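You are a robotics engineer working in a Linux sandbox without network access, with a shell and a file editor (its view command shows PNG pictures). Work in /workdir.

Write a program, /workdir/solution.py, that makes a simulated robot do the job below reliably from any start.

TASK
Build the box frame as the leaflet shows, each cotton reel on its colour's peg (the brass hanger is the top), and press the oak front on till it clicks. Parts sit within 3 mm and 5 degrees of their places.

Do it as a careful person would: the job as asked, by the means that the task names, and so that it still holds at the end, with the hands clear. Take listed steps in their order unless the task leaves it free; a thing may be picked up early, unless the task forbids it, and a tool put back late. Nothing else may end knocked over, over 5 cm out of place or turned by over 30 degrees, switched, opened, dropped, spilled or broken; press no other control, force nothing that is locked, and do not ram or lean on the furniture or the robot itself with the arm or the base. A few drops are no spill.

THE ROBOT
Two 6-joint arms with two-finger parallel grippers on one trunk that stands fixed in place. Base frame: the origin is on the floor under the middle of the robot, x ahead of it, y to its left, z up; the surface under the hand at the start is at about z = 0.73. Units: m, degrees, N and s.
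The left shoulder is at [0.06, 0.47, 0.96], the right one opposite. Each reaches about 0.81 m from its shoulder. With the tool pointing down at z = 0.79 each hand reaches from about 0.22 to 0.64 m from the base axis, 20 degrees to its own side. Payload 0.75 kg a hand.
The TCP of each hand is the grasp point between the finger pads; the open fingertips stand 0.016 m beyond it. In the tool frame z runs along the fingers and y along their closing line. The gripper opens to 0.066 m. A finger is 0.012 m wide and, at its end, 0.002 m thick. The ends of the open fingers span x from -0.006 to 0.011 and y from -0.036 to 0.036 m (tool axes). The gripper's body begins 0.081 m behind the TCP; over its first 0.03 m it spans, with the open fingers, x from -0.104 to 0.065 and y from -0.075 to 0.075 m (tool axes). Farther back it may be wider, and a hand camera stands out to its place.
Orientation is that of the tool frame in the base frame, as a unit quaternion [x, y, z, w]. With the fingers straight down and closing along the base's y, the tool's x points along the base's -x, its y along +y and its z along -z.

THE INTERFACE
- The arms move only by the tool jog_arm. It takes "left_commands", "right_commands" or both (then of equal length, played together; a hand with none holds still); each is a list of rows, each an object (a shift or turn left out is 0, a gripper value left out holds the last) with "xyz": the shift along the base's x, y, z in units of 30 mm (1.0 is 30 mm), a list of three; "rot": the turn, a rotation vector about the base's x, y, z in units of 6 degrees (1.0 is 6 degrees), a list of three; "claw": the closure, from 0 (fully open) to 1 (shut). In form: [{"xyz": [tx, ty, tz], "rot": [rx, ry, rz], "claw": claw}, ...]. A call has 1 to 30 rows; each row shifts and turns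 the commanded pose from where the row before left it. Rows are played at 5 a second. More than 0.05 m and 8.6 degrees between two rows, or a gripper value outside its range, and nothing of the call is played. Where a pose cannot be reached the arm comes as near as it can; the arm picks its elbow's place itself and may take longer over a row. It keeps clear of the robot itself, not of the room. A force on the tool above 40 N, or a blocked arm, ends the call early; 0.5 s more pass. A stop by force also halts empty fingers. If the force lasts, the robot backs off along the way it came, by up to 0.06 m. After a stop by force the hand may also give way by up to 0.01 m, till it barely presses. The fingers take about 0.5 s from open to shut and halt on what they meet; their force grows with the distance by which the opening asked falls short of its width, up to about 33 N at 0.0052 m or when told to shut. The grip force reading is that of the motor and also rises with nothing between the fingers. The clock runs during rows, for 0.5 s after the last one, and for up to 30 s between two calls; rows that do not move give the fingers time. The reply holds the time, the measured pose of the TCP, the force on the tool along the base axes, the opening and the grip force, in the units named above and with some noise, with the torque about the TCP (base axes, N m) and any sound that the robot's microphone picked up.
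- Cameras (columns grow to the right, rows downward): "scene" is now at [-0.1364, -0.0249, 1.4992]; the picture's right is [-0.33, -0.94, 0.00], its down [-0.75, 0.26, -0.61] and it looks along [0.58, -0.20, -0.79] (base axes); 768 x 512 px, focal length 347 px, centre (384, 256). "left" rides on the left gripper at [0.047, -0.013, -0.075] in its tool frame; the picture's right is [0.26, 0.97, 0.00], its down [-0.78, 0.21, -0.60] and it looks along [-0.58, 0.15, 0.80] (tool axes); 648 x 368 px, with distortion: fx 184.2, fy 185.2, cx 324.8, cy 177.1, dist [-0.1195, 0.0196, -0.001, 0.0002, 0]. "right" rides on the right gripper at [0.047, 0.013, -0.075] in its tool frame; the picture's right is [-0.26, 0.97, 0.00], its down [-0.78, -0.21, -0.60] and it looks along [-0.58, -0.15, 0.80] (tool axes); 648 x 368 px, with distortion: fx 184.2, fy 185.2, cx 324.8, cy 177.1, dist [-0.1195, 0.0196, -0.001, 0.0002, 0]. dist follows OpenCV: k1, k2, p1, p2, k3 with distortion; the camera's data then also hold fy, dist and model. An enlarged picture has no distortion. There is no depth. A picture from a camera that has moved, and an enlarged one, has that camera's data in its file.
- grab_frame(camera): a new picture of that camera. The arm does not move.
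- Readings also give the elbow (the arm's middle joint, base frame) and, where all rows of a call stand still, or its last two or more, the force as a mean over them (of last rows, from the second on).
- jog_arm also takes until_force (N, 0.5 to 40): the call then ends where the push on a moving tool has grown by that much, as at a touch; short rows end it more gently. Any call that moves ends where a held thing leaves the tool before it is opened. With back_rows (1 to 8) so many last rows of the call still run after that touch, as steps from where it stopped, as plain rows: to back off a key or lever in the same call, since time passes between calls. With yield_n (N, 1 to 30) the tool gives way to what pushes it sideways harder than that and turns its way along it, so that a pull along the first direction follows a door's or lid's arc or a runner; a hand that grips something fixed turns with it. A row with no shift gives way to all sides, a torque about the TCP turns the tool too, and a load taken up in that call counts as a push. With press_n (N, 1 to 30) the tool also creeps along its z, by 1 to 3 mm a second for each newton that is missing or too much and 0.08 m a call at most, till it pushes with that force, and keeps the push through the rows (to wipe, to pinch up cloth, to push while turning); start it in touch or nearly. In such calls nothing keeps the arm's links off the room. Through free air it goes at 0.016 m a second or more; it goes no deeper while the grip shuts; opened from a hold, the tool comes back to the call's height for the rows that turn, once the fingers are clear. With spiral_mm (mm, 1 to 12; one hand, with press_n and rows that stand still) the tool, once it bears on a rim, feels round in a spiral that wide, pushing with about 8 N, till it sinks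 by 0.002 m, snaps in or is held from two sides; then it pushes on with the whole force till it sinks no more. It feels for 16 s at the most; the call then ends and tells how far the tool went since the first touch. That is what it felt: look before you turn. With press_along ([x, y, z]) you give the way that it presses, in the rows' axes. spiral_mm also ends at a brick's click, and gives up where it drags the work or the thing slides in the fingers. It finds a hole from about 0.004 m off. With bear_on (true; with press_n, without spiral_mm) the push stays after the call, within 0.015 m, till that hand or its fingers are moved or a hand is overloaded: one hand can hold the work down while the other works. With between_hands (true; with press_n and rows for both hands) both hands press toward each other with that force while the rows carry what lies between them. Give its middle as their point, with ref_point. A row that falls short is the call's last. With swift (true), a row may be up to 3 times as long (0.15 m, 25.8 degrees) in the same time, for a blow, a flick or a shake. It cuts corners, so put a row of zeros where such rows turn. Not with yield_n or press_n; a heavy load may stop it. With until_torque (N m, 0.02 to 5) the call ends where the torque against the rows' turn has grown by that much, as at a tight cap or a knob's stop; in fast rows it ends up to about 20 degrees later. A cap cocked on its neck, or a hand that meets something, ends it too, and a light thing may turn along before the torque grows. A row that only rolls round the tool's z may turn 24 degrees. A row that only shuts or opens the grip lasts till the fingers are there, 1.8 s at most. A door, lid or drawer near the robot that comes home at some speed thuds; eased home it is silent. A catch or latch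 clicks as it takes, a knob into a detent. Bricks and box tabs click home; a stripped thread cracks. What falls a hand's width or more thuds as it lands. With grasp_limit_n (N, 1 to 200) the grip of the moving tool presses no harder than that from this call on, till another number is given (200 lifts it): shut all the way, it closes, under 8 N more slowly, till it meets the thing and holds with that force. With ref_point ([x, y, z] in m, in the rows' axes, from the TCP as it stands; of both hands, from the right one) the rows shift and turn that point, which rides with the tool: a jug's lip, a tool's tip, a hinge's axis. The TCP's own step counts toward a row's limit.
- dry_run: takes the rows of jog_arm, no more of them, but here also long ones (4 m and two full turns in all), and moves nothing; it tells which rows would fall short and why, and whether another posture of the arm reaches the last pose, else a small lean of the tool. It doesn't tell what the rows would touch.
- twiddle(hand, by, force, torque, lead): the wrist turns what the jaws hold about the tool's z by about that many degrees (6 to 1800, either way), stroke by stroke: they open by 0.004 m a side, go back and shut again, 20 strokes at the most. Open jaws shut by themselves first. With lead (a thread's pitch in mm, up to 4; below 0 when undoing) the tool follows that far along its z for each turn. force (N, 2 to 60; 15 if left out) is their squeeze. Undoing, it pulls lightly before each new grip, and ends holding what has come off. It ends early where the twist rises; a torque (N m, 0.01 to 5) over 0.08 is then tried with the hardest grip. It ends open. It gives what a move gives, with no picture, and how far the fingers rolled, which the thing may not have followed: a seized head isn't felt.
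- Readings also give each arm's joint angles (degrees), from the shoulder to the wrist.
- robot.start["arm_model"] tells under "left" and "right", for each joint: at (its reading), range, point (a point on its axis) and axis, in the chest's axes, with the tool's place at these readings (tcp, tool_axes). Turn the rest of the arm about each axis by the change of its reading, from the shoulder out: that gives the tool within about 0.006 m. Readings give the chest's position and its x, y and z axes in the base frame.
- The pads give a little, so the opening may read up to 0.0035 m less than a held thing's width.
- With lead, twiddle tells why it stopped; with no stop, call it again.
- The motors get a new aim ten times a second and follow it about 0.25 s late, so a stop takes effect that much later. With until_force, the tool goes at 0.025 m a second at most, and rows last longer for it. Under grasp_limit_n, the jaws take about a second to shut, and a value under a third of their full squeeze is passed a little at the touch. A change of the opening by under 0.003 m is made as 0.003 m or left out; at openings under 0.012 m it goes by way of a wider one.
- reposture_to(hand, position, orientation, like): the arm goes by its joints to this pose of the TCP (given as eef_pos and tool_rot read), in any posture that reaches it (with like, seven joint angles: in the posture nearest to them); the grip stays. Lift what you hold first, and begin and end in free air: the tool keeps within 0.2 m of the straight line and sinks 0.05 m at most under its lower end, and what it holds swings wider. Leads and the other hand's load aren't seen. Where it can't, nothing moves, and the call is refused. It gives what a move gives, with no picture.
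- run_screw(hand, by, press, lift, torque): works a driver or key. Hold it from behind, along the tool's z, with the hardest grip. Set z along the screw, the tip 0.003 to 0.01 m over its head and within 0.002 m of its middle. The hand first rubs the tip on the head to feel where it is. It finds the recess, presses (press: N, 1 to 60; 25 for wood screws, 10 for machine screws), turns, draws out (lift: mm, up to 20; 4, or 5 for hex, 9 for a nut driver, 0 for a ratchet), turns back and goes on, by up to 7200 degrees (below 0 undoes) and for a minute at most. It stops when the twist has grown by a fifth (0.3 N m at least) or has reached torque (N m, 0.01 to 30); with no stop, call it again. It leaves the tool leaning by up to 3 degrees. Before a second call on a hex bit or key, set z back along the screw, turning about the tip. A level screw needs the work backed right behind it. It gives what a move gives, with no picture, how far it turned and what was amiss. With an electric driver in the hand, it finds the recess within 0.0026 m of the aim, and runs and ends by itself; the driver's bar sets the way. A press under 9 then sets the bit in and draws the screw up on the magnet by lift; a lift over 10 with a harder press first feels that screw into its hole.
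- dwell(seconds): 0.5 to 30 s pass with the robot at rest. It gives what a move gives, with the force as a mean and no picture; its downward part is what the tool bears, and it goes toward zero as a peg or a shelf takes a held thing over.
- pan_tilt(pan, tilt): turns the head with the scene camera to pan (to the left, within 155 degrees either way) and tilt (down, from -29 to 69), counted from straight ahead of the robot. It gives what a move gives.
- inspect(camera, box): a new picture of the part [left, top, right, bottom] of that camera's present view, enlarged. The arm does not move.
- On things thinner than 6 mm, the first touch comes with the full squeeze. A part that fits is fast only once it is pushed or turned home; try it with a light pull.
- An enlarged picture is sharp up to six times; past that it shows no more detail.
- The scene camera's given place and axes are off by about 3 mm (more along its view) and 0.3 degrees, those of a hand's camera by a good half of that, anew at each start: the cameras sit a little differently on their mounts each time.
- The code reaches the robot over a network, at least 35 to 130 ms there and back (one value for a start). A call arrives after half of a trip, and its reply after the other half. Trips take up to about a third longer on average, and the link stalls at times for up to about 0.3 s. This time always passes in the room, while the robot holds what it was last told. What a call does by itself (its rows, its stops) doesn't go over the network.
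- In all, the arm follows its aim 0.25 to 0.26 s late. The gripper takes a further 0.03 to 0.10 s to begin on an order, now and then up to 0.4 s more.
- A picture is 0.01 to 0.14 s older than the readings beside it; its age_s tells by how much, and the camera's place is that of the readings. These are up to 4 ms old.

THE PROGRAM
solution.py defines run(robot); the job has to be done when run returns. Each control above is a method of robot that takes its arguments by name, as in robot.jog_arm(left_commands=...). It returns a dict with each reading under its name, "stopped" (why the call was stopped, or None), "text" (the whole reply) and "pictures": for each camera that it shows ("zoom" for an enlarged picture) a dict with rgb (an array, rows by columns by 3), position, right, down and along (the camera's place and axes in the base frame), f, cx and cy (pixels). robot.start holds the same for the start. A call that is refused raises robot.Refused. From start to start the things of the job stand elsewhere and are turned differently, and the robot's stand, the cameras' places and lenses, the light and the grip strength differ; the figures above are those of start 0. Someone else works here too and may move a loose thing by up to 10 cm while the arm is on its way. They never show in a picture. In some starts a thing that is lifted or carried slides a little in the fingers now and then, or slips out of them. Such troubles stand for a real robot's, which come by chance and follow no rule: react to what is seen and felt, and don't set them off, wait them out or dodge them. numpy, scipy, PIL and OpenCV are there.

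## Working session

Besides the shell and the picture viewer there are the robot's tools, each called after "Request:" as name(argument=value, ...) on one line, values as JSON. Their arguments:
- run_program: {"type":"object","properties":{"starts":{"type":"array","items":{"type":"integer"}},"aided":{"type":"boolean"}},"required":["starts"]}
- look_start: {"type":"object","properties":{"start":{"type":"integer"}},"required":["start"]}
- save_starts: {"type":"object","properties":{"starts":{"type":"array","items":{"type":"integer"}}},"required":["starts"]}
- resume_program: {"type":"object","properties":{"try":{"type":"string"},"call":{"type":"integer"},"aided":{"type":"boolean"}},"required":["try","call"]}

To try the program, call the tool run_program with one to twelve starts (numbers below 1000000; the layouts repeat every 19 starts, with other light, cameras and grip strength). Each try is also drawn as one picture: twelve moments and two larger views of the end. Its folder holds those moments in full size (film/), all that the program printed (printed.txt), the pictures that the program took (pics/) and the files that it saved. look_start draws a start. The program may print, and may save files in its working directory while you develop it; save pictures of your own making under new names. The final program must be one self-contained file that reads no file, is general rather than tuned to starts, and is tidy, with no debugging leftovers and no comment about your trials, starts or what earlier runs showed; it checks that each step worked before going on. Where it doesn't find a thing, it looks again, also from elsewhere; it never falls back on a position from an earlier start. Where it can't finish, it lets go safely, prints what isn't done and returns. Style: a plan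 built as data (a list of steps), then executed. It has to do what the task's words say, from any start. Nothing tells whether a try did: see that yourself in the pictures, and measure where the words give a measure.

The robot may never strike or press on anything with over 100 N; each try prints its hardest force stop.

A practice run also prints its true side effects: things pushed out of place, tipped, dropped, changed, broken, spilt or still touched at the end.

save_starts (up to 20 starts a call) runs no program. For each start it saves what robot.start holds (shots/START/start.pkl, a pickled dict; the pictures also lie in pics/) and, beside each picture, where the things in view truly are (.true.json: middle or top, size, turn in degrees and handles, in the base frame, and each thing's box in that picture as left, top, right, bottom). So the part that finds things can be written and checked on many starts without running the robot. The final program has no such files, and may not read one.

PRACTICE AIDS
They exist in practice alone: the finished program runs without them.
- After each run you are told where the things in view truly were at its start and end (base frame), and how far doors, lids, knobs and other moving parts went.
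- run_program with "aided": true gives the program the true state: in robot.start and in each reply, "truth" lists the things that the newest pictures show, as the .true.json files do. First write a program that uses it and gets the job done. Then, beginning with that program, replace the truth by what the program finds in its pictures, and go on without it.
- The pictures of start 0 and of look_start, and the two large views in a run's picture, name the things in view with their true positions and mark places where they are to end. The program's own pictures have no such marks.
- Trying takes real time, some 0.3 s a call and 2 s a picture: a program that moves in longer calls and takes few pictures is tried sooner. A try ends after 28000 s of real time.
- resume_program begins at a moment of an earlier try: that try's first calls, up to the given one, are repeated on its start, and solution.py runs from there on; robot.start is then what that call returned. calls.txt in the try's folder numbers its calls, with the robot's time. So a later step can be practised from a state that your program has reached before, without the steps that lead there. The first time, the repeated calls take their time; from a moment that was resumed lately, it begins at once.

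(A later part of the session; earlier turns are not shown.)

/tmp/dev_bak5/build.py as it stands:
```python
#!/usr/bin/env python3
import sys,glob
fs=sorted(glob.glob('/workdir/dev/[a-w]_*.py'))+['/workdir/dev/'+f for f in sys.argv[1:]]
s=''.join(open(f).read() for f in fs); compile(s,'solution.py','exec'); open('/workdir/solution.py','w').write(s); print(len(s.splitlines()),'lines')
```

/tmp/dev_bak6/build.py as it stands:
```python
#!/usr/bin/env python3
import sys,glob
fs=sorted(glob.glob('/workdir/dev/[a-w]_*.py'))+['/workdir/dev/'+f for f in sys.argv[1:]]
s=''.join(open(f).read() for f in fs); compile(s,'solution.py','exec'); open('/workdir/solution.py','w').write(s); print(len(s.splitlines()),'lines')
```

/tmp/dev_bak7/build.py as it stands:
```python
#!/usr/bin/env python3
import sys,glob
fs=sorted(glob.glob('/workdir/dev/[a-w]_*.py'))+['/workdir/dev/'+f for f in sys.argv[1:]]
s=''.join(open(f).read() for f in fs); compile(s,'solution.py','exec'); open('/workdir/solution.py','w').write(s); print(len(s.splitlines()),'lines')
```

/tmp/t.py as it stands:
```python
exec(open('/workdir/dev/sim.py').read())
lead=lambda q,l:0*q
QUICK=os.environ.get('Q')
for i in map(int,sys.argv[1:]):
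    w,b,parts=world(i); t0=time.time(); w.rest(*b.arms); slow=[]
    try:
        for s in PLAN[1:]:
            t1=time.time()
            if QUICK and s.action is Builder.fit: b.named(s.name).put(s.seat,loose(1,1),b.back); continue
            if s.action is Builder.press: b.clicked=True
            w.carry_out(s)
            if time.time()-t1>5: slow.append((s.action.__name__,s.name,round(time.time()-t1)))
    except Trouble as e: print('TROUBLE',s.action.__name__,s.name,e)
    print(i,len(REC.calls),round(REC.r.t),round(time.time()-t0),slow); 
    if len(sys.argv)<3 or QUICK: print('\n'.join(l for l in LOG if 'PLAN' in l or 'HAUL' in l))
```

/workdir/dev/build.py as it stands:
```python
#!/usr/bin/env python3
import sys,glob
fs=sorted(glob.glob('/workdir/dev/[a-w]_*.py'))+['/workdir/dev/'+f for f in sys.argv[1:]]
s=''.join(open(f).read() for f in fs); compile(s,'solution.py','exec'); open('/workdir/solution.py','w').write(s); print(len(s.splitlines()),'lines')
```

View /tmp/a.png

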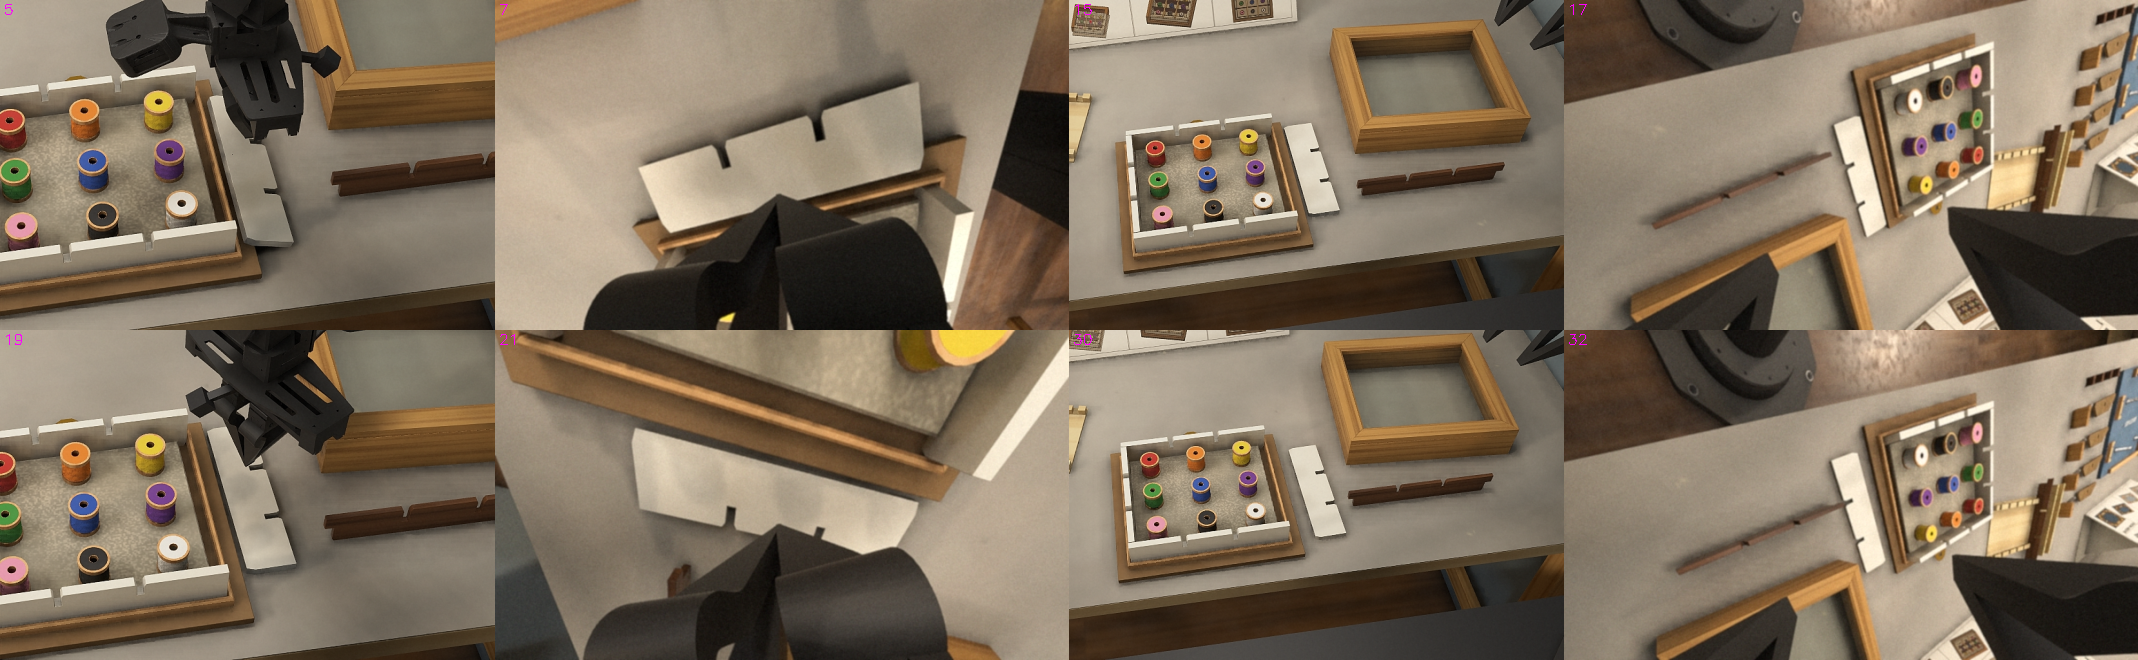

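```bash
cd /workdir && python dev/build.py && python /tmp/lint.py; wc -l solution.py dev/*.py; ls runs | tail -5
```

```text
2125 lines
unused def run
  2125 solution.py
   166 dev/a_geom.py
   128 dev/b_solids.py
     4 dev/build.py
    23 dev/bundle.py
   104 dev/c_shapes.py
   186 dev/d_vision.py
   144 dev/e_finder.py
     5 dev/ed.py
    86 dev/f_belief.py
   162 dev/g_robot.py
    88 dev/h_kinds.py
   223 dev/i_bench.py
   203 dev/j_planner.py
   324 dev/k_worker.py
   267 dev/l_builder.py
    44 dev/m_plan.py
    13 dev/mont.py
    87 dev/par.py
    17 dev/refit.py
    42 dev/sim.py
   102 dev/tools.py
    43 dev/x_base.py
    32 dev/x_base2.py
    27 dev/x_collect.py
    91 dev/x_dev.py
    15 dev/x_drop.py
    46 dev/x_f2.py
    29 dev/x_f3.py
    16 dev/x_f4.py
    43 dev/x_front.py
    18 dev/x_inject.py
    14 dev/x_joint.py
    18 dev/x_knock.py
    20 dev/x_main.py
     3 dev/x_survey.py
  4958 total
042_start27
042_start31
042_start34
043_start20
044_start20
```

```bash
cd /workdir && grep -n "def draw_clear" -A75 dev/k_worker.py
```

```text
225:    def draw_clear(self, thing):
226-        """Put the fingertips on a thing that lies too close to another to be taken, and draw it away."""
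227-        bench, scene, points = self.bench, self.planner.clutter(thing), apply(thing.T, thing.kind.hull.probes)
228-        ways = [0.035 * T[:3, 0] for T in headings(15) if T[0, 0] > -0.1 or points[:, 0].min() > bench.brink + 0.02]
229-        way = max(ways, key=lambda way: sum(clearance(points + share * way, scene) for share in (0.3, 1)))
230-        above = thing.T[:3, 3] + 0.1 * UP
231-        top = (above - cast(above, -UP[None], [(thing.kind.hull, thing.T)])[0] * UP) / MM
232-        tips = [grasp(top, heading, lean, 0, 0) for heading in range(0, 360, 30) for lean in (-25, 0, 25)]
233-        tips = [g._replace(tool=inv(thing.T) @ g.tool) for g in tips]
234-        holds = [self.planner.escort(arm, thing, [shift(*way) @ thing.T], tips) for arm in bench.arms
235-                 if not bench.load(arm)]
236-        _, arm, g, _ = min(holds, key=lambda hold: hold.cost)
237-        if g:
238-            self.travel(arm, shift(z=0.04) @ thing.T @ g.tool, 0)
239-            self.look_round(arm, thing)
240-            arm.slide(shift(z=0.012) @ thing.T @ g.tool, 0.006)
241-            self.lower(arm, shift(z=-MM) @ thing.T @ g.tool)
242-            arm.slide(shift(*way - 4 * MM * UP) @ arm.T, 0.004)
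243-            arm.slide(shift(z=0.06) @ arm.T, 0.007)
244-            thing.local = shift(*way) @ thing.local
245-
246-    def empty_hands(self, *but):
247-        for arm in self.bench.arms:
248-            for thing in self.bench.load(arm):
249-                if thing not in but:
250-                    self.set_down(thing)
251-
252-    def insert(self, thing, seat, entry):
253-        """Put a held thing into its seat on the back; entry is the height over the seat where it first fits in."""
254-        back, arm = self.bench.back, thing.carrier
255-
256-        def goal(height):
257-            return back.T @ shift(z=height) @ seat @ inv(thing.local)
258-
259-        self.travel(arm, goal(max(entry + 0.02, 0.045)))
260-        if not self.look_round(arm, back, thing)[0]:
261-            raise Lost(back)
262-        for _ in range(4):
263-            arm.settle(goal(entry + 5 * MM), 2 * MM)
264-            self.look_round(arm, back, thing)
265-            arm.settle(goal(entry + 4 * MM))
266-            left = self.lower(arm, goal(0))
267-            back.blur(flat(1, 0.4, back.T))
268-            if left < 4 * MM:
269-                return self.let_go(arm, thing)
270-            arm.slide(shift(z=max(entry - left, 0) + 0.02) @ arm.T, 0.007)
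271-            thing.blur(self.bench.doubt(thing) / 3)
272-        raise Awkward(f"the {thing.name} does not go in")
273-
274-    def confirm(self, arm, thing, seat):
275-        """See that a thing sits in its seat; from then on it counts as a part of the back."""
276-        back = self.bench.back
277-        thing.put(seat, loose(0.6, 0.5), back)
278-        thing.pass_to(None)
279-        if not self.look_round(arm, back, thing)[1]:
280-            raise Lost(thing)
281-        sunk = min(0, (thing.T - back.T @ seat)[2, 3])
282-        if misfit(thing, shift(z=sunk) @ back.T @ seat) > 4 * MM:
283-            raise Trouble(f"the {thing.name} sits badly")
284-        thing.put(seat, loose(0.4, 0.3), back)
285-
286-    def audit(self):
287-        """See that no strip has come out of the back."""
288-        bench = self.bench
289-        things, undo = [bench.back, *bench.riders(bench.back)], bench.belief.snapshot()
290-        seen = self.look_round(bench.right, *things) if things[1:] else []
291-        undo()
292-        if False in seen:
293-            raise Lost(things[seen.index(False)])
294-
295-    def tow(self, thing, hold, path, *landmarks):
296-        """Lead a seized thing, which still bears on what is under it, along a path and see where it has got to."""
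297-        arm, tip = hold.arm, shift(*FINGERTIP)
298-        meant = hold.grasp.tool @ tip
299-        grip = nudged(meant, step_between(meant, inv(thing.T) @ arm.T @ tip) * [1, 1, 0, 0, 0, 1]) @ inv(tip)
300-        try:
```

```bash
cd /workdir && timeout 500 python /tmp/t.py 3 2>&1 | tail -15; cp solution.py /tmp/sol_045.py
```

```text
[79] PLAN purple reel right c0.2 tip[ 0.  0. -3.] lean-0 cam-165 | None | right c0.1 tip[ 0.  0. -3.] lean-0 cam-165
[92] PLAN pink reel right c0.1 tip[-1.   1.  -2.8] lean-16 cam-45 | None | right c0.1 tip[-1.   1.  -2.8] lean-16 cam-45
[106] PLAN black reel right c0.0 tip[-0.5 -0.5 -3. ] lean8 cam-135 | None | right c0.0 tip[-0.5 -0.5 -3. ] lean8 cam-135
[119] PLAN white reel right c0.1 tip[-0.7  0.  -3. ] lean8 cam180 | None | right c0.0 tip[-0.7  0.  -3. ] lean8 cam180
[133] HAUL back right c0.2 tip[-1.2  0.7 31.2] lean-16 cam-30 6 [-99.4   0.   -0.    0.   -0.    0. ]
[142] PLAN top lining left c0.2 tip[-60.   0.   3.] lean20 cam-0 | None | left c1.4 tip[-60.   0.   3.] lean20 cam-0
[157] PLAN bottom lining left c0.0 tip[0. 0. 3.] lean-10 cam-0 | None | left c0.4 tip[0. 0. 3.] lean-10 cam-0
[170] PLAN left lining left c0.0 tip[0. 0. 3.] lean-0 cam180 | None | left c0.0 tip[0. 0. 3.] lean-0 cam180
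[187] PLAN right lining left c0.2 tip[45.  0.  3.] lean30 cam180 | (array([360.,   0., 930.]), 100) | right c0.0 tip[-15.   0.   3.] lean20 cam-0
[212] PLAN upper long divider left c0.1 tip[15.  0. -2.] lean20 cam180 | None | left c0.3 tip[15.  0. -2.] lean20 cam180
[228] PLAN lower long divider left c0.0 tip[15.  0. -2.] lean10 cam180 | None | left c0.3 tip[15.  0. -2.] lean10 cam180
[243] PLAN left short divider left c0.0 tip[ 0.  0. -2.] lean10 cam180 | None | left c0.6 tip[ 0.  0. -2.] lean10 cam180
[259] PLAN right short divider left c0.0 tip[45.  0.  4.] lean30 cam180 | None | left c2.4 tip[45.  0.  4.] lean30 cam180
[276] HAUL oak front right c0.0 tip[110.    0.   46.5] lean-0 cam90 11 [-155.2  -79.7    0.1   -0.    -0.    -9.4]
[288] HAUL back right c0.2 tip[32.5  0.  34. ] lean-10 cam-90 7 [  10.  -112.6    0.     0.     0.     0. ]
```

```bash
cd /workdir && cat dev/k_worker.py | sed -n 1,225p
```

```text
# ---------------------------------------------------------------- looking and handling

def pointing_down(point, heading=0.0, tilt=0.0):
    return pose(point, (0, 0, heading)) @ turn(x=tilt) @ turn(y=np.pi)


# An idle hand waits where its camera sees the work from the side.
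REST = {"left": pointing_down((0.4, 0.3, 1.02), tilt=-38 * DEG),
        "right": pointing_down((0.4, -0.4, 1.02), tilt=38 * DEG)}


def misfit(thing, T):
    """How far the worst corner of a thing is from where a pose would have it; a reel's spin doesn't count."""
    corners = thing.kind.hull.corners * ([0, 0, 1] if thing.is_reel else 1)
    return norm(apply(thing.T, corners) - apply(T, corners)).max()


class Handler:
    """The skills that the steps of the job are made of."""

    def __init__(self, robot):
        self.bench = Bench(robot)
        self.planner = Planner(self.bench)

    def travel(self, arm, T, opening=None):
        end = arm.reach(T)
        start = arm.run_up(end)
        arm.follow([*self.planner.route(arm, start), *np.linspace(start, end, 3)], opening=opening)

    def is_resting(self, arm):
        return arm.is_at(REST[arm.side], 0.03)

    def rest(self, *arms):
        for arm in arms:
            if not self.is_resting(arm):
                self.travel(arm, REST[arm.side])

    def view(self, camera, middle, width):
        for arm in self.bench.arms:
            arm.drift()
        close = norm(camera.T[:3, 3] - middle) < 0.33
        return View(camera.enlarge(HAND_VIEW) if close else camera.enlarge_at(middle, width), camera)

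    def view_of(self, camera, *things):
        corners = np.vstack([apply(thing.T, thing.kind.hull.corners) for thing in things])
        middle = (corners.min(0) + corners.max(0)) / 2
        return self.view(camera, middle, 2 * norm(corners - middle).max() + 0.1)

    def look(self, camera, *things, fingers=False):
        """Take a picture and learn from it; tells for each thing whether it was seen about where it should be."""
        view = self.view_of(camera, *things)
        if fingers:
            self.bench.observe_fingers(camera.carrier, view)
        return [self.bench.observe(thing, view) for thing in things]

    def look_round(self, arm, *things):
        """The same with three pictures: from the head, the idle hand and the working one."""
        bench = self.bench
        views = [self.view_of(camera, *things) for camera in (bench.head, bench.other(arm).camera, arm.camera)]
        return [bench.observe(thing, *views) for thing in things]

    def glance(self, point):
        """Make sure that none of the loose things around a point has been moved."""
        bench = self.bench
        view = self.view(bench.head, point, 0.65)
        for thing in bench.load(None):
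            if thing.watched and clearance(point[None], [(thing.kind.hull, thing.T)], 0.2) < 0.16:
                if bench.observe(thing, view) is False:
                    raise Lost(thing)

    def outlooks(self):
        """Bring the hands to rest, then one of them over each part of the table in turn; yields its camera."""
        bench = self.bench
        self.rest(*bench.arms)
        for arm in bench.arms:
            if not bench.load(arm) and arm.width < 0.9 * FULL_OPENING:
                arm.grip(FULL_OPENING)
        yield bench.right.camera
        for arm, y in zip((bench.right, bench.right, bench.left), CHART_MIDDLES):
            self.rest(bench.other(arm))
            self.travel(arm, pointing_down((0.33, y, 1.06)) @ turn(y=10 * DEG))
            yield arm.camera

    def seek(self, things, hints=()):
        """Find things that stand on the table, or at one of the poses given as hints."""
        for hand in self.outlooks():
            for camera in (self.bench.head, hand):
                charts = [self.bench.chart(camera, 0.47, y) for y in CHART_MIDDLES]
                for thing in things:
                    if not thing.known:
                        self.bench.find(thing, charts, hints)
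                if all(thing.known for thing in things):
                    return
        raise Lost(next(thing for thing in things if not thing.known))

    def seek_fallen(self, thing, hints):
        """Find a small part that may lie any way, beginning where it was last."""
        bench = self.bench
        places = [thing.T[:2, 3]] + [(0.45, y) for y in sorted(CHART_MIDDLES, key=lambda y: abs(y - thing.T[1, 3]))]
        for _ in self.outlooks():
            for x, y in places:
                cameras = (bench.head, bench.left.camera, bench.right.camera)
                bench.find_fallen(thing, [bench.chart(camera, x, y, 0.7) for camera in cameras], hints)
                if thing.known:
                    return
        raise Lost(thing)

    def approach(self, arm, thing, g):
        """Bring the open fingers round a thing: from above, or along the fingers if the other hand holds it."""
        bench = self.bench
        held = thing.carrier in bench.arms
        holder = [thing.carrier] if thing.carrier and not held else []

        def goal(distance):
            tool = thing.T @ g.tool
            return tool @ shift(*distance * (-UP if held else unit(tool[2, :3] * [1, 0, 1])))

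        hand = apply(goal(0), hand_body(round((g.width + REACH_IN) / MM)).probes)
        cramped = not held and clearance(hand, self.planner.clutter(thing)) < 0.5 * MM
        self.travel(arm, goal(0.05), g.width + (SQUEEZE_IN if cramped else REACH_IN))
        if not held:
            self.glance(goal(0)[:3, 3])
        for within in (2 * MM, 1.2 * MM):
            seen = self.look(arm.camera, *holder, thing, fingers=True)
            if not seen[-1]:
                from_afar, = self.look(bench.head, thing)
                if not (held or from_afar or from_afar is None and seen[0]):
                    raise Lost(thing if seen[0] else [*holder, thing][0])
            arm.settle(goal(0.025), within)
        for distance in [0] if held else [12 * MM, 0]:
            arm.slide(goal(distance), 0.006)
            if not held and arm.T[2, 3] > goal(distance + 5 * MM)[2, 3]:
                raise Crowded(thing)
        if not arm.is_at(goal(0), 1.5 * MM) or arm.T[2, 3] > goal(1.5 * MM)[2, 3]:
            arm.slide(goal(0), 0.003)

    def seize(self, arm, thing, g):
        self.approach(arm, thing, g)
        arm.grip(0)
        if not max(g.width - 4.5 * MM, EMPTY) < arm.width < g.width + 3 * MM:
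            raise Trouble(f"the fingers missed the {thing.name}") if thing.carrier in self.bench.arms else Lost(thing)

    def take(self, arm, thing, g):
        """Seize a thing. It then rides in this hand, centred and squared by the fingers."""
        self.seize(arm, thing, g)
        thing.pass_to(arm)
        local = thing.local
        if thing.is_reel and abs(g.tool[2, 1]) < 0.5:
            across = unit(np.cross(local[:3, 2], np.cross([0, 1, 0], local[:3, 2])))
        else:
            across = local[:3, :3] @ g.tool[:3, 1]
        tip = shift(*FINGERTIP - 6 * MM * UP)
        local = tip @ pose(turn=np.cross(across, [0, 1, 0])) @ inv(tip) @ local
        thing.local = shift(y=-local[1, 3]) @ local
        axes = self.bench.grip_axes(thing)
        rows = np.zeros((6, len(self.bench.belief.spread)))
        rows[:, thing.slot] = axes @ np.diag([1, 0, 1, 0, 1, 0]) @ np.linalg.inv(axes)
        self.bench.belief.recast(thing.slot, rows, axes @ loose((0.7, 0.25, 0.7), (1.5, 1.0, 0.3)))

    def hand_over(self, thing, T, hold):
        giver = thing.carrier
        self.rest(hold.arm)
        self.travel(giver, T @ inv(thing.local))
        self.look_round(giver, thing)
        if misfit(thing, T) > 12 * MM:
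            giver.slide(T @ inv(thing.local))
            self.look_round(giver, thing)
        self.take(hold.arm, thing, hold.grasp)
        giver.grip(giver.width + 20 * MM)
        giver.slide(giver.T @ shift(z=-0.05))
        self.rest(giver)

    def fetch(self, thing, goals):
        """Get a thing into a hand that can bring it to one of the goals; returns which goal that is."""
        first, meeting, last = self.planner.transfer(thing, goals)
        if thing.carrier is not first.arm:
            self.rest(self.bench.other(first.arm))
            self.take(first.arm, thing, first.grasp)
            first.arm.slide(shift(z=0.055) @ first.arm.T, 0.007)
        if meeting is not None:
            self.hand_over(thing, meeting, last)
        return last.choice

    def lower(self, arm, goal):
        """Go straight down to a pose in short steps. Returns the height that is left when something stops it."""
        lag = 0
        while True:
            gap = arm.T[2, 3] - goal[2, 3]
            if gap < -0.5 * MM or lag > (2 * MM if gap < 0.8 * MM else 7 * MM):
                return gap
            step = min(9 * MM - lag, gap + 3 * MM)
            arm.slide(shift(z=-step) @ arm.T, 3 * MM)
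            lag = max(0, lag + step - (gap - arm.T[2, 3] + goal[2, 3]) - 0.3 * MM)

    def let_go(self, arm, thing):
        """Open as wide as there is room for, and rise."""
        scene = self.planner.obstacles(thing)

        def room(spare):
            hand = hand_body(round((arm.width + spare) / MM))
            return min(spare / 2, clearance(apply(arm.T, hand.probes), scene) + MM)

        thing.pass_to(None)
        arm.grip(max(arm.width + max(np.arange(6, 21, 2) * MM, key=room), 12.5 * MM))
        arm.slide(shift(z=0.06) @ arm.T, 0.007)

    def set_down(self, thing):
        """Put a thing on a free spot of the table, upright if the hands can do that."""
        for rest in [thing.kind.rests[0], *thing.kind.makeshifts]:
            spots = self.planner.spots(thing, rest)
            with contextlib.suppress(Awkward):
                spot = spots[self.fetch(thing, spots)]
                break
        else:
            raise Trouble(f"the {thing.name} can be put nowhere")
        arm = thing.carrier
        self.travel(arm, shift(z=0.04) @ spot @ inv(thing.local))
        self.look_round(arm, thing)
        arm.slide(shift(z=0.015) @ spot @ inv(thing.local))
        self.lower(arm, spot @ inv(thing.local))
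        self.let_go(arm, thing)

    def draw_clear(self, thing):
```

```bash
cd /workdir && cat dev/l_builder.py dev/m_plan.py
```

```text
# ---------------------------------------------------------------- the steps of the job

BOARD_TOP, STRIP_TOP, DRAW_HEIGHT = 10 * MM, 53 * MM, 63 * MM
COVERING_PLACES = [(x, y) for y in (-0.165, -0.18, -0.145, -0.2, -0.12, -0.22) for x in (0.42, 0.4, 0.38)]
RIM_SPOTS = [(110, y) for y in (-95, -48, 0, 48)] + [(x, 95) for x in (110, 55, 0, -55)]
ATTEMPTS = 8


class Ramp:
    """The poses of the front while it is drawn onto the box from the right, its leading edge raised.

    Its rim gives the fingers too little hold to carry it level, so its trailing edge stays down.
    """

    def __init__(self, back):
        self.axes = max(headings(90), key=lambda A: (back.T @ A)[1, 0])
        self.length = 2 * np.abs(self.axes[:3, 0]) @ FRONT.body.high

    def at(self, way, height):
        """In the back's frame, with this way still to go and the leading edge at this height."""
        rise = np.clip(BOARD_TOP - way * height / self.length, 0, min(BOARD_TOP, height))
        slope = np.arcsin((height - rise) / self.length)
        trailing = pose((-self.length / 2 - way, 0, rise), (0, -slope, 0))
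        return self.axes @ trailing @ shift(self.length / 2) @ inv(self.axes)

    def progress(self, T):
        """The way and the height of a pose in the back's frame."""
        trailing, leading = apply(inv(self.axes) @ T @ self.axes, [[-self.length / 2, 0, 0], [self.length / 2, 0, 0]])
        return -self.length / 2 - trailing[0], leading[2]

    def rests(self):
        """How the front may come to lie if it is let go on its way."""
        return [self.at(way, height) for way in np.arange(0, self.length, 8 * MM) for height in (14 * MM, STRIP_TOP)
                if height == STRIP_TOP or not 10 * MM < way < self.length - 25 * MM]


class Builder(Handler):
    def __init__(self, robot, plan):
        super().__init__(robot)
        self.troubles = (Trouble, robot.Refused)
        self.steps = {self.bench.add(step.name, step.kind): step for step in plan if step.kind}
        self.parts = list(self.steps)

    def carry_out(self, step):
        """Do a step; after a mishap, put things right and take it up again."""
        trouble = None
        for _ in range(ATTEMPTS):
            try:
                if trouble:
                    self.recover(trouble)
                step.action(self, self.bench.named(step.name), step)
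                break
            except self.troubles as error:
                trouble = error
        else:
            raise trouble
        for thing in [self.bench.back, self.bench.rack, *self.parts]:
            thing.watched = True

    def free_hands(self):
        """Note what has slipped out of the hands, and take them off the work."""
        bench = self.bench
        for arm in sorted(bench.arms, key=lambda arm: len(bench.load(arm))):
            for thing in bench.load(arm):
                arm.grip(0)
                if arm.width < EMPTY:
                    thing.pass_to(None)
                    thing.known = False
            if not self.is_resting(arm):
                if not bench.load(arm):
                    arm.grip(arm.width + 10 * MM)
                low = arm.T[2, 3] < TABLE + 0.14 or bench.load(arm)
                clear = shift(z=0.06) @ arm.T if low else arm.T @ shift(z=-0.05)
                if arm.posture_for(clear, 0) is not None:
                    arm.slide(clear, 0.007)
                self.rest(arm)

    def make_room(self, thing):
        """Take away a small loose part that a thing has come to lie against, or else draw the thing clear."""
        points = apply(thing.T, thing.kind.hull.probes)
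        for part in self.parts:
            movable = part is not thing and part.kind is not FRONT and part.carrier is not self.bench.back
            if movable and clearance(points, [(part.kind.hull, part.T)]) < 10 * MM:
                return self.set_down(part)
        if not thing.carrier:
            self.draw_clear(thing)

    def recover(self, trouble):
        bench = self.bench
        self.free_hands()
        if isinstance(trouble, Crowded):
            self.make_room(trouble.thing)
        if isinstance(trouble, Lost):
            trouble.thing.known = trouble.thing.watched = False
        for thing in [bench.back, bench.rack, *self.parts]:
            if thing.known or not thing.placed:
                continue
            if thing.kind is FRONT:
                self.seek([thing], [thing.T] + [bench.back.T @ T for T in Ramp(bench.back).rests()])
            elif thing in self.parts:
                self.seek_fallen(thing, [bench.back.T @ self.steps[thing].seat])
            else:
                self.seek([thing], [thing.T])

    def give_up(self):
        """Put down whatever is held, and take the hands away."""
        for _ in range(3):
            with contextlib.suppress(*self.troubles):
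                self.free_hands()
                self.empty_hands()
                return self.rest(*self.bench.arms)

    def survey(self, *_):
        bench = self.bench
        self.rest(*bench.arms)
        bench.aim_head()
        bench.find_wall(bench.chart(bench.head, 0.47, CHART_MIDDLES[0]))
        strips = [part for part in self.parts if any(part.kind is kind for kind in STRIPS)]
        play = loose((2, 0.4, 0.2), (0.5, 0.1, 0.3))
        for strip, y in zip(strips, RACK_SLOTS):
            strip.put(shift(0, y * MM, 6 * MM + strip.kind.body.high[2]), play, bench.rack)
        self.seek([bench.back, bench.rack, *self.parts[::-1]])
        bench.brink = min(part.T[0, 3] for part in self.parts if part.is_reel)
        self.rest(*bench.arms)
        bench.find(bench.leaflet, [bench.chart(bench.head, 0.75, y, 1.3) for y in CHART_MIDDLES])

    def gauge(self, *_):
        """Learn each arm's errors by looking at a big thing from a few sides."""
        bench = self.bench
        for arm, thing in ((bench.left, bench.rack), (bench.right, bench.back)):
            self.rest(bench.other(arm))
            toward = (thing.T[:3, 3] - SHOULDER[arm.side]) * [1, 1, 0]
            point = thing.T[:3, 3] - unit(toward) * max(0.04, norm(toward) - 0.5) + 0.15 * UP
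            for turned in (0, -60, 60):
                self.travel(arm, pointing_down(point, np.arctan2(toward[1], toward[0]) + turned * DEG))
                if self.look(bench.head, thing) == [False]:
                    raise Lost(thing)
                self.look(arm.camera, thing, fingers=True)

    def mount(self, thing, step):
        """Put a part into its seat; what belongs over it is taken out first."""
        back, seats = self.bench.back, [step.seat @ twin for twin in thing.kind.twins]
        self.empty_hands(thing)
        for later in self.parts[:self.parts.index(thing):-1]:
            if later.carrier is back and later.kind is not thing.kind and not thing.is_reel:
                self.set_down(later)
        try:
            seat = seats[self.fetch(thing, [back.T @ seat for seat in seats])]
            arm = thing.carrier
            self.insert(thing, seat, step.entry)
        except Awkward:
            self.set_down(thing)
            self.audit()
            raise Lost(thing) from None
        self.confirm(arm, thing, seat)
        self.audit()

    def fit(self, thing, _):
        """Mount a part, and before it any earlier one that has come out of its seat."""
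        for part in self.parts[:self.parts.index(thing) + 1]:
            if part.carrier is not self.bench.back:
                self.mount(part, self.steps[part])

    def handles(self, *names):
        """Grasps of the back by parts that are seated on it."""
        return [g._replace(tool=part.local @ g.tool) for part in map(self.bench.named, names)
                for g in part.kind.grasps if g.cost < 1]

    def pull_in(self, back, _):
        """If there is room, slide the back by its middle reel to where both hands reach all over it."""
        x, y = back.T[:2, 3]
        if x > 0.44 or not -0.2 < y < 0:
            goals = [on_table(0.41, np.clip(y, -0.16, -0.04) + aside, yaw_of(back.T))
                     for aside in np.linspace(-0.06, 0.06, 7)]
            with contextlib.suppress(Awkward):
                self.shove(back, goals, self.handles("blue reel"), 0.025)

    def line_up(self, front, _):
        """Slide the front and the box until they lie side by side where the right hand works best."""
        back = self.bench.back
        ramp, scene = Ramp(back), self.planner.clutter(back, *self.parts)
        beside = ramp.at(ramp.length + 0.045, 0)
        both = np.vstack([BACK.hull.probes, apply(beside, FRONT.hull.probes)])
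        place = max((on_table(x, y, yaw_of(back.T)) for x, y in COVERING_PLACES),
                    key=lambda T: clearance(apply(T, both), scene, 0.015))
        moves = [(front, [place @ beside @ twin for twin in FRONT.twins], FRONT.grasps),
                 (back, [place], self.handles("left short divider", "right short divider"))]
        for move in moves if back.T[1, 3] > place[1, 3] else moves[::-1]:
            self.shove(*move)

    def draw_on(self, front, _):
        """Draw the front over the box in short strokes, since it creeps out of the fingers, and lower it."""
        back, arm = self.bench.back, self.bench.right
        ramp, self.bench.clicked = Ramp(back), False
        self.rest(self.bench.left)
        if front.T[:3, 0] @ back.T[:3, 0] < 0:
            front.put(front.T @ turn(z=np.pi), self.bench.doubt(front))
        handles = [g for g in FRONT.grasps if g.tool[:3, 3] @ ramp.axes[:3, 0] > 0.07]

        def tow(*stops):
            self.tow(front, hold, between(*[back.T @ ramp.at(*stop) for stop in stops]), back)

        for _ in range(8):
            for thing, seen in zip((back, front), self.look_round(arm, back, front)):
                if not seen:
                    raise Lost(thing)
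            way, height = ramp.progress(inv(back.T) @ front.T)
            if misfit(front, back.T @ shift(z=BOARD_TOP + 2.5 * MM)) < 4.5 * MM:
                return
            stops = ((way, DRAW_HEIGHT), (0, DRAW_HEIGHT), (0, BOARD_TOP))
            hold = self.planner.escort(arm, front, [back.T @ ramp.at(*stop) for stop in stops], handles)
            if not hold.grasp:
                raise Trouble(f"the hand cannot draw the {front.name} all the way")
            self.seize(arm, front, hold.grasp)
            if way > ramp.length + 0.036:
                way = ramp.length + 0.033
                tow((way, 0))
            tow((way, max(height, 0)), (way, DRAW_HEIGHT))
            end = max(way - 0.09, 0.065) if way > 0.08 else -2 * MM
            if end < 0 and misfit(front, back.T @ ramp.at(way, DRAW_HEIGHT)) > 1.5 * MM:
                tow((way - 4 * MM, DRAW_HEIGHT))
            tow(((way + end) / 2, DRAW_HEIGHT))
            tow((end, DRAW_HEIGHT))
            for height in [STRIP_TOP] if end > 0 else [40 * MM, 25 * MM, BOARD_TOP]:
                tow((max(end, -MM), height))
            self.let_go(arm, front)
        raise Trouble(f"the {front.name} does not drop over the rim of the back")

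    def press(self, front, _):
        """Press on opposite spots of the oak rim with both hands, harder and harder, till it clicks."""
        bench = self.bench

        def hold(arm, x, y):
            tips = [grasp((x, y, 54), heading, lean, 0, (lean / 12) ** 2)
                    for heading in range(0, 360, 15) for lean in range(-40, 41, 8)]
            return [*self.planner.holds(arm, front, [front.T], 0, tips), Hold(np.inf, arm, tips[0], 0)][0]

        holds = min(([hold(arm, x, y), hold(bench.other(arm), -x, -y)] for x, y in RIM_SPOTS for arm in bench.arms),
                    key=lambda pair: sum(h.cost + h.grasp.cost for h in pair))
        if max(h.cost for h in holds) == np.inf:
            raise Trouble(f"the hands cannot both reach the {front.name}")
        goals = {}
        for _, arm, g, _ in sorted(holds, key=lambda h: h.arm is bench.left):
            self.travel(arm, shift(z=0.03) @ front.T @ g.tool, 0)
            for height in (12 * MM, 4 * MM):
                self.look(arm.camera, front)
                arm.settle(shift(z=height) @ front.T @ g.tool, 1.5 * MM)
            goals[arm] = front.T @ g.tool
        unloaded = {arm: (arm.aim, arm.push) for arm in bench.arms}
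        for _ in range(30):
            arm = min(bench.arms, key=lambda arm: arm.push - unloaded[arm][1])
            if bench.clicked or arm.push - unloaded[arm][1] > 20:
                break
            arm.slide(shift(z=arm.T[2, 3] - goals[arm][2, 3] - 3 * MM) @ goals[arm], 2 * MM)
        for arm in bench.arms:
            arm.send(np.linspace(arm.aim, unloaded[arm][0], 5))
        for arm in bench.arms:
            arm.slide(shift(z=0.05) @ arm.T)
        if not bench.clicked:
            self.draw_on(front, None)
            raise Trouble(f"the {front.name} does not click")

    def check(self, front, step):
        self.rest(*self.bench.arms)
        self.confirm(self.bench.right, front, step.seat)


# ---------------------------------------------------------------- the plan, as the leaflet has it

Step = namedtuple("Step", "action name kind seat entry", defaults=(None, None, None))


def seat_at(x, y, z, heading=0):
    """A place in the back's frame (mm, degrees)."""
    return pose(np.array([x, y, z]) * MM, (0, 0, heading * DEG))


PLAN = [
    Step(Builder.survey, "table"),
    Step(Builder.gauge, "arms"),
    *[Step(Builder.fit, f"{colour} reel", reel_kind(colour), seat_at(x, y, 34), 18 * MM)
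      for colour, (x, y) in zip(REEL_COLOURS, PEGS)],
    Step(Builder.pull_in, "back"),
    Step(Builder.fit, "top lining", LONG_LINING, seat_at(0, 84, 31), 10 * MM),
    Step(Builder.fit, "bottom lining", LONG_LINING, seat_at(0, -84, 31), 10 * MM),
    Step(Builder.fit, "left lining", SHORT_LINING, seat_at(-99, 0, 31, 90), 42 * MM),
    Step(Builder.fit, "right lining", SHORT_LINING, seat_at(99, 0, 31, 90), 42 * MM),
    Step(Builder.fit, "upper long divider", LONG_DIVIDER, seat_at(0, 27.5, 36), 32 * MM),
    Step(Builder.fit, "lower long divider", LONG_DIVIDER, seat_at(0, -27.5, 36), 32 * MM),
    Step(Builder.fit, "left short divider", SHORT_DIVIDER, seat_at(-32.5, 0, 36, 90), 32 * MM),
    Step(Builder.fit, "right short divider", SHORT_DIVIDER, seat_at(32.5, 0, 36, 90), 32 * MM),
    Step(Builder.line_up, "oak front", FRONT),
    Step(Builder.draw_on, "oak front"),
    Step(Builder.press, "oak front"),
    Step(Builder.check, "oak front", seat=seat_at(0, 0, 10)),
]


def run(robot):
    builder = Builder(robot, PLAN)
    for done, step in enumerate(PLAN):
        try:
            builder.carry_out(step)
        except builder.troubles as trouble:
            builder.give_up()
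            undone = [f"{step.action.__name__.replace('_', ' ')} the {step.name}" for step in PLAN[done:]]
            print(f"Stopped: {trouble}. Not done: {', '.join(undone)}.")
            return
    print("The box frame is built, and its front has clicked home.")
```

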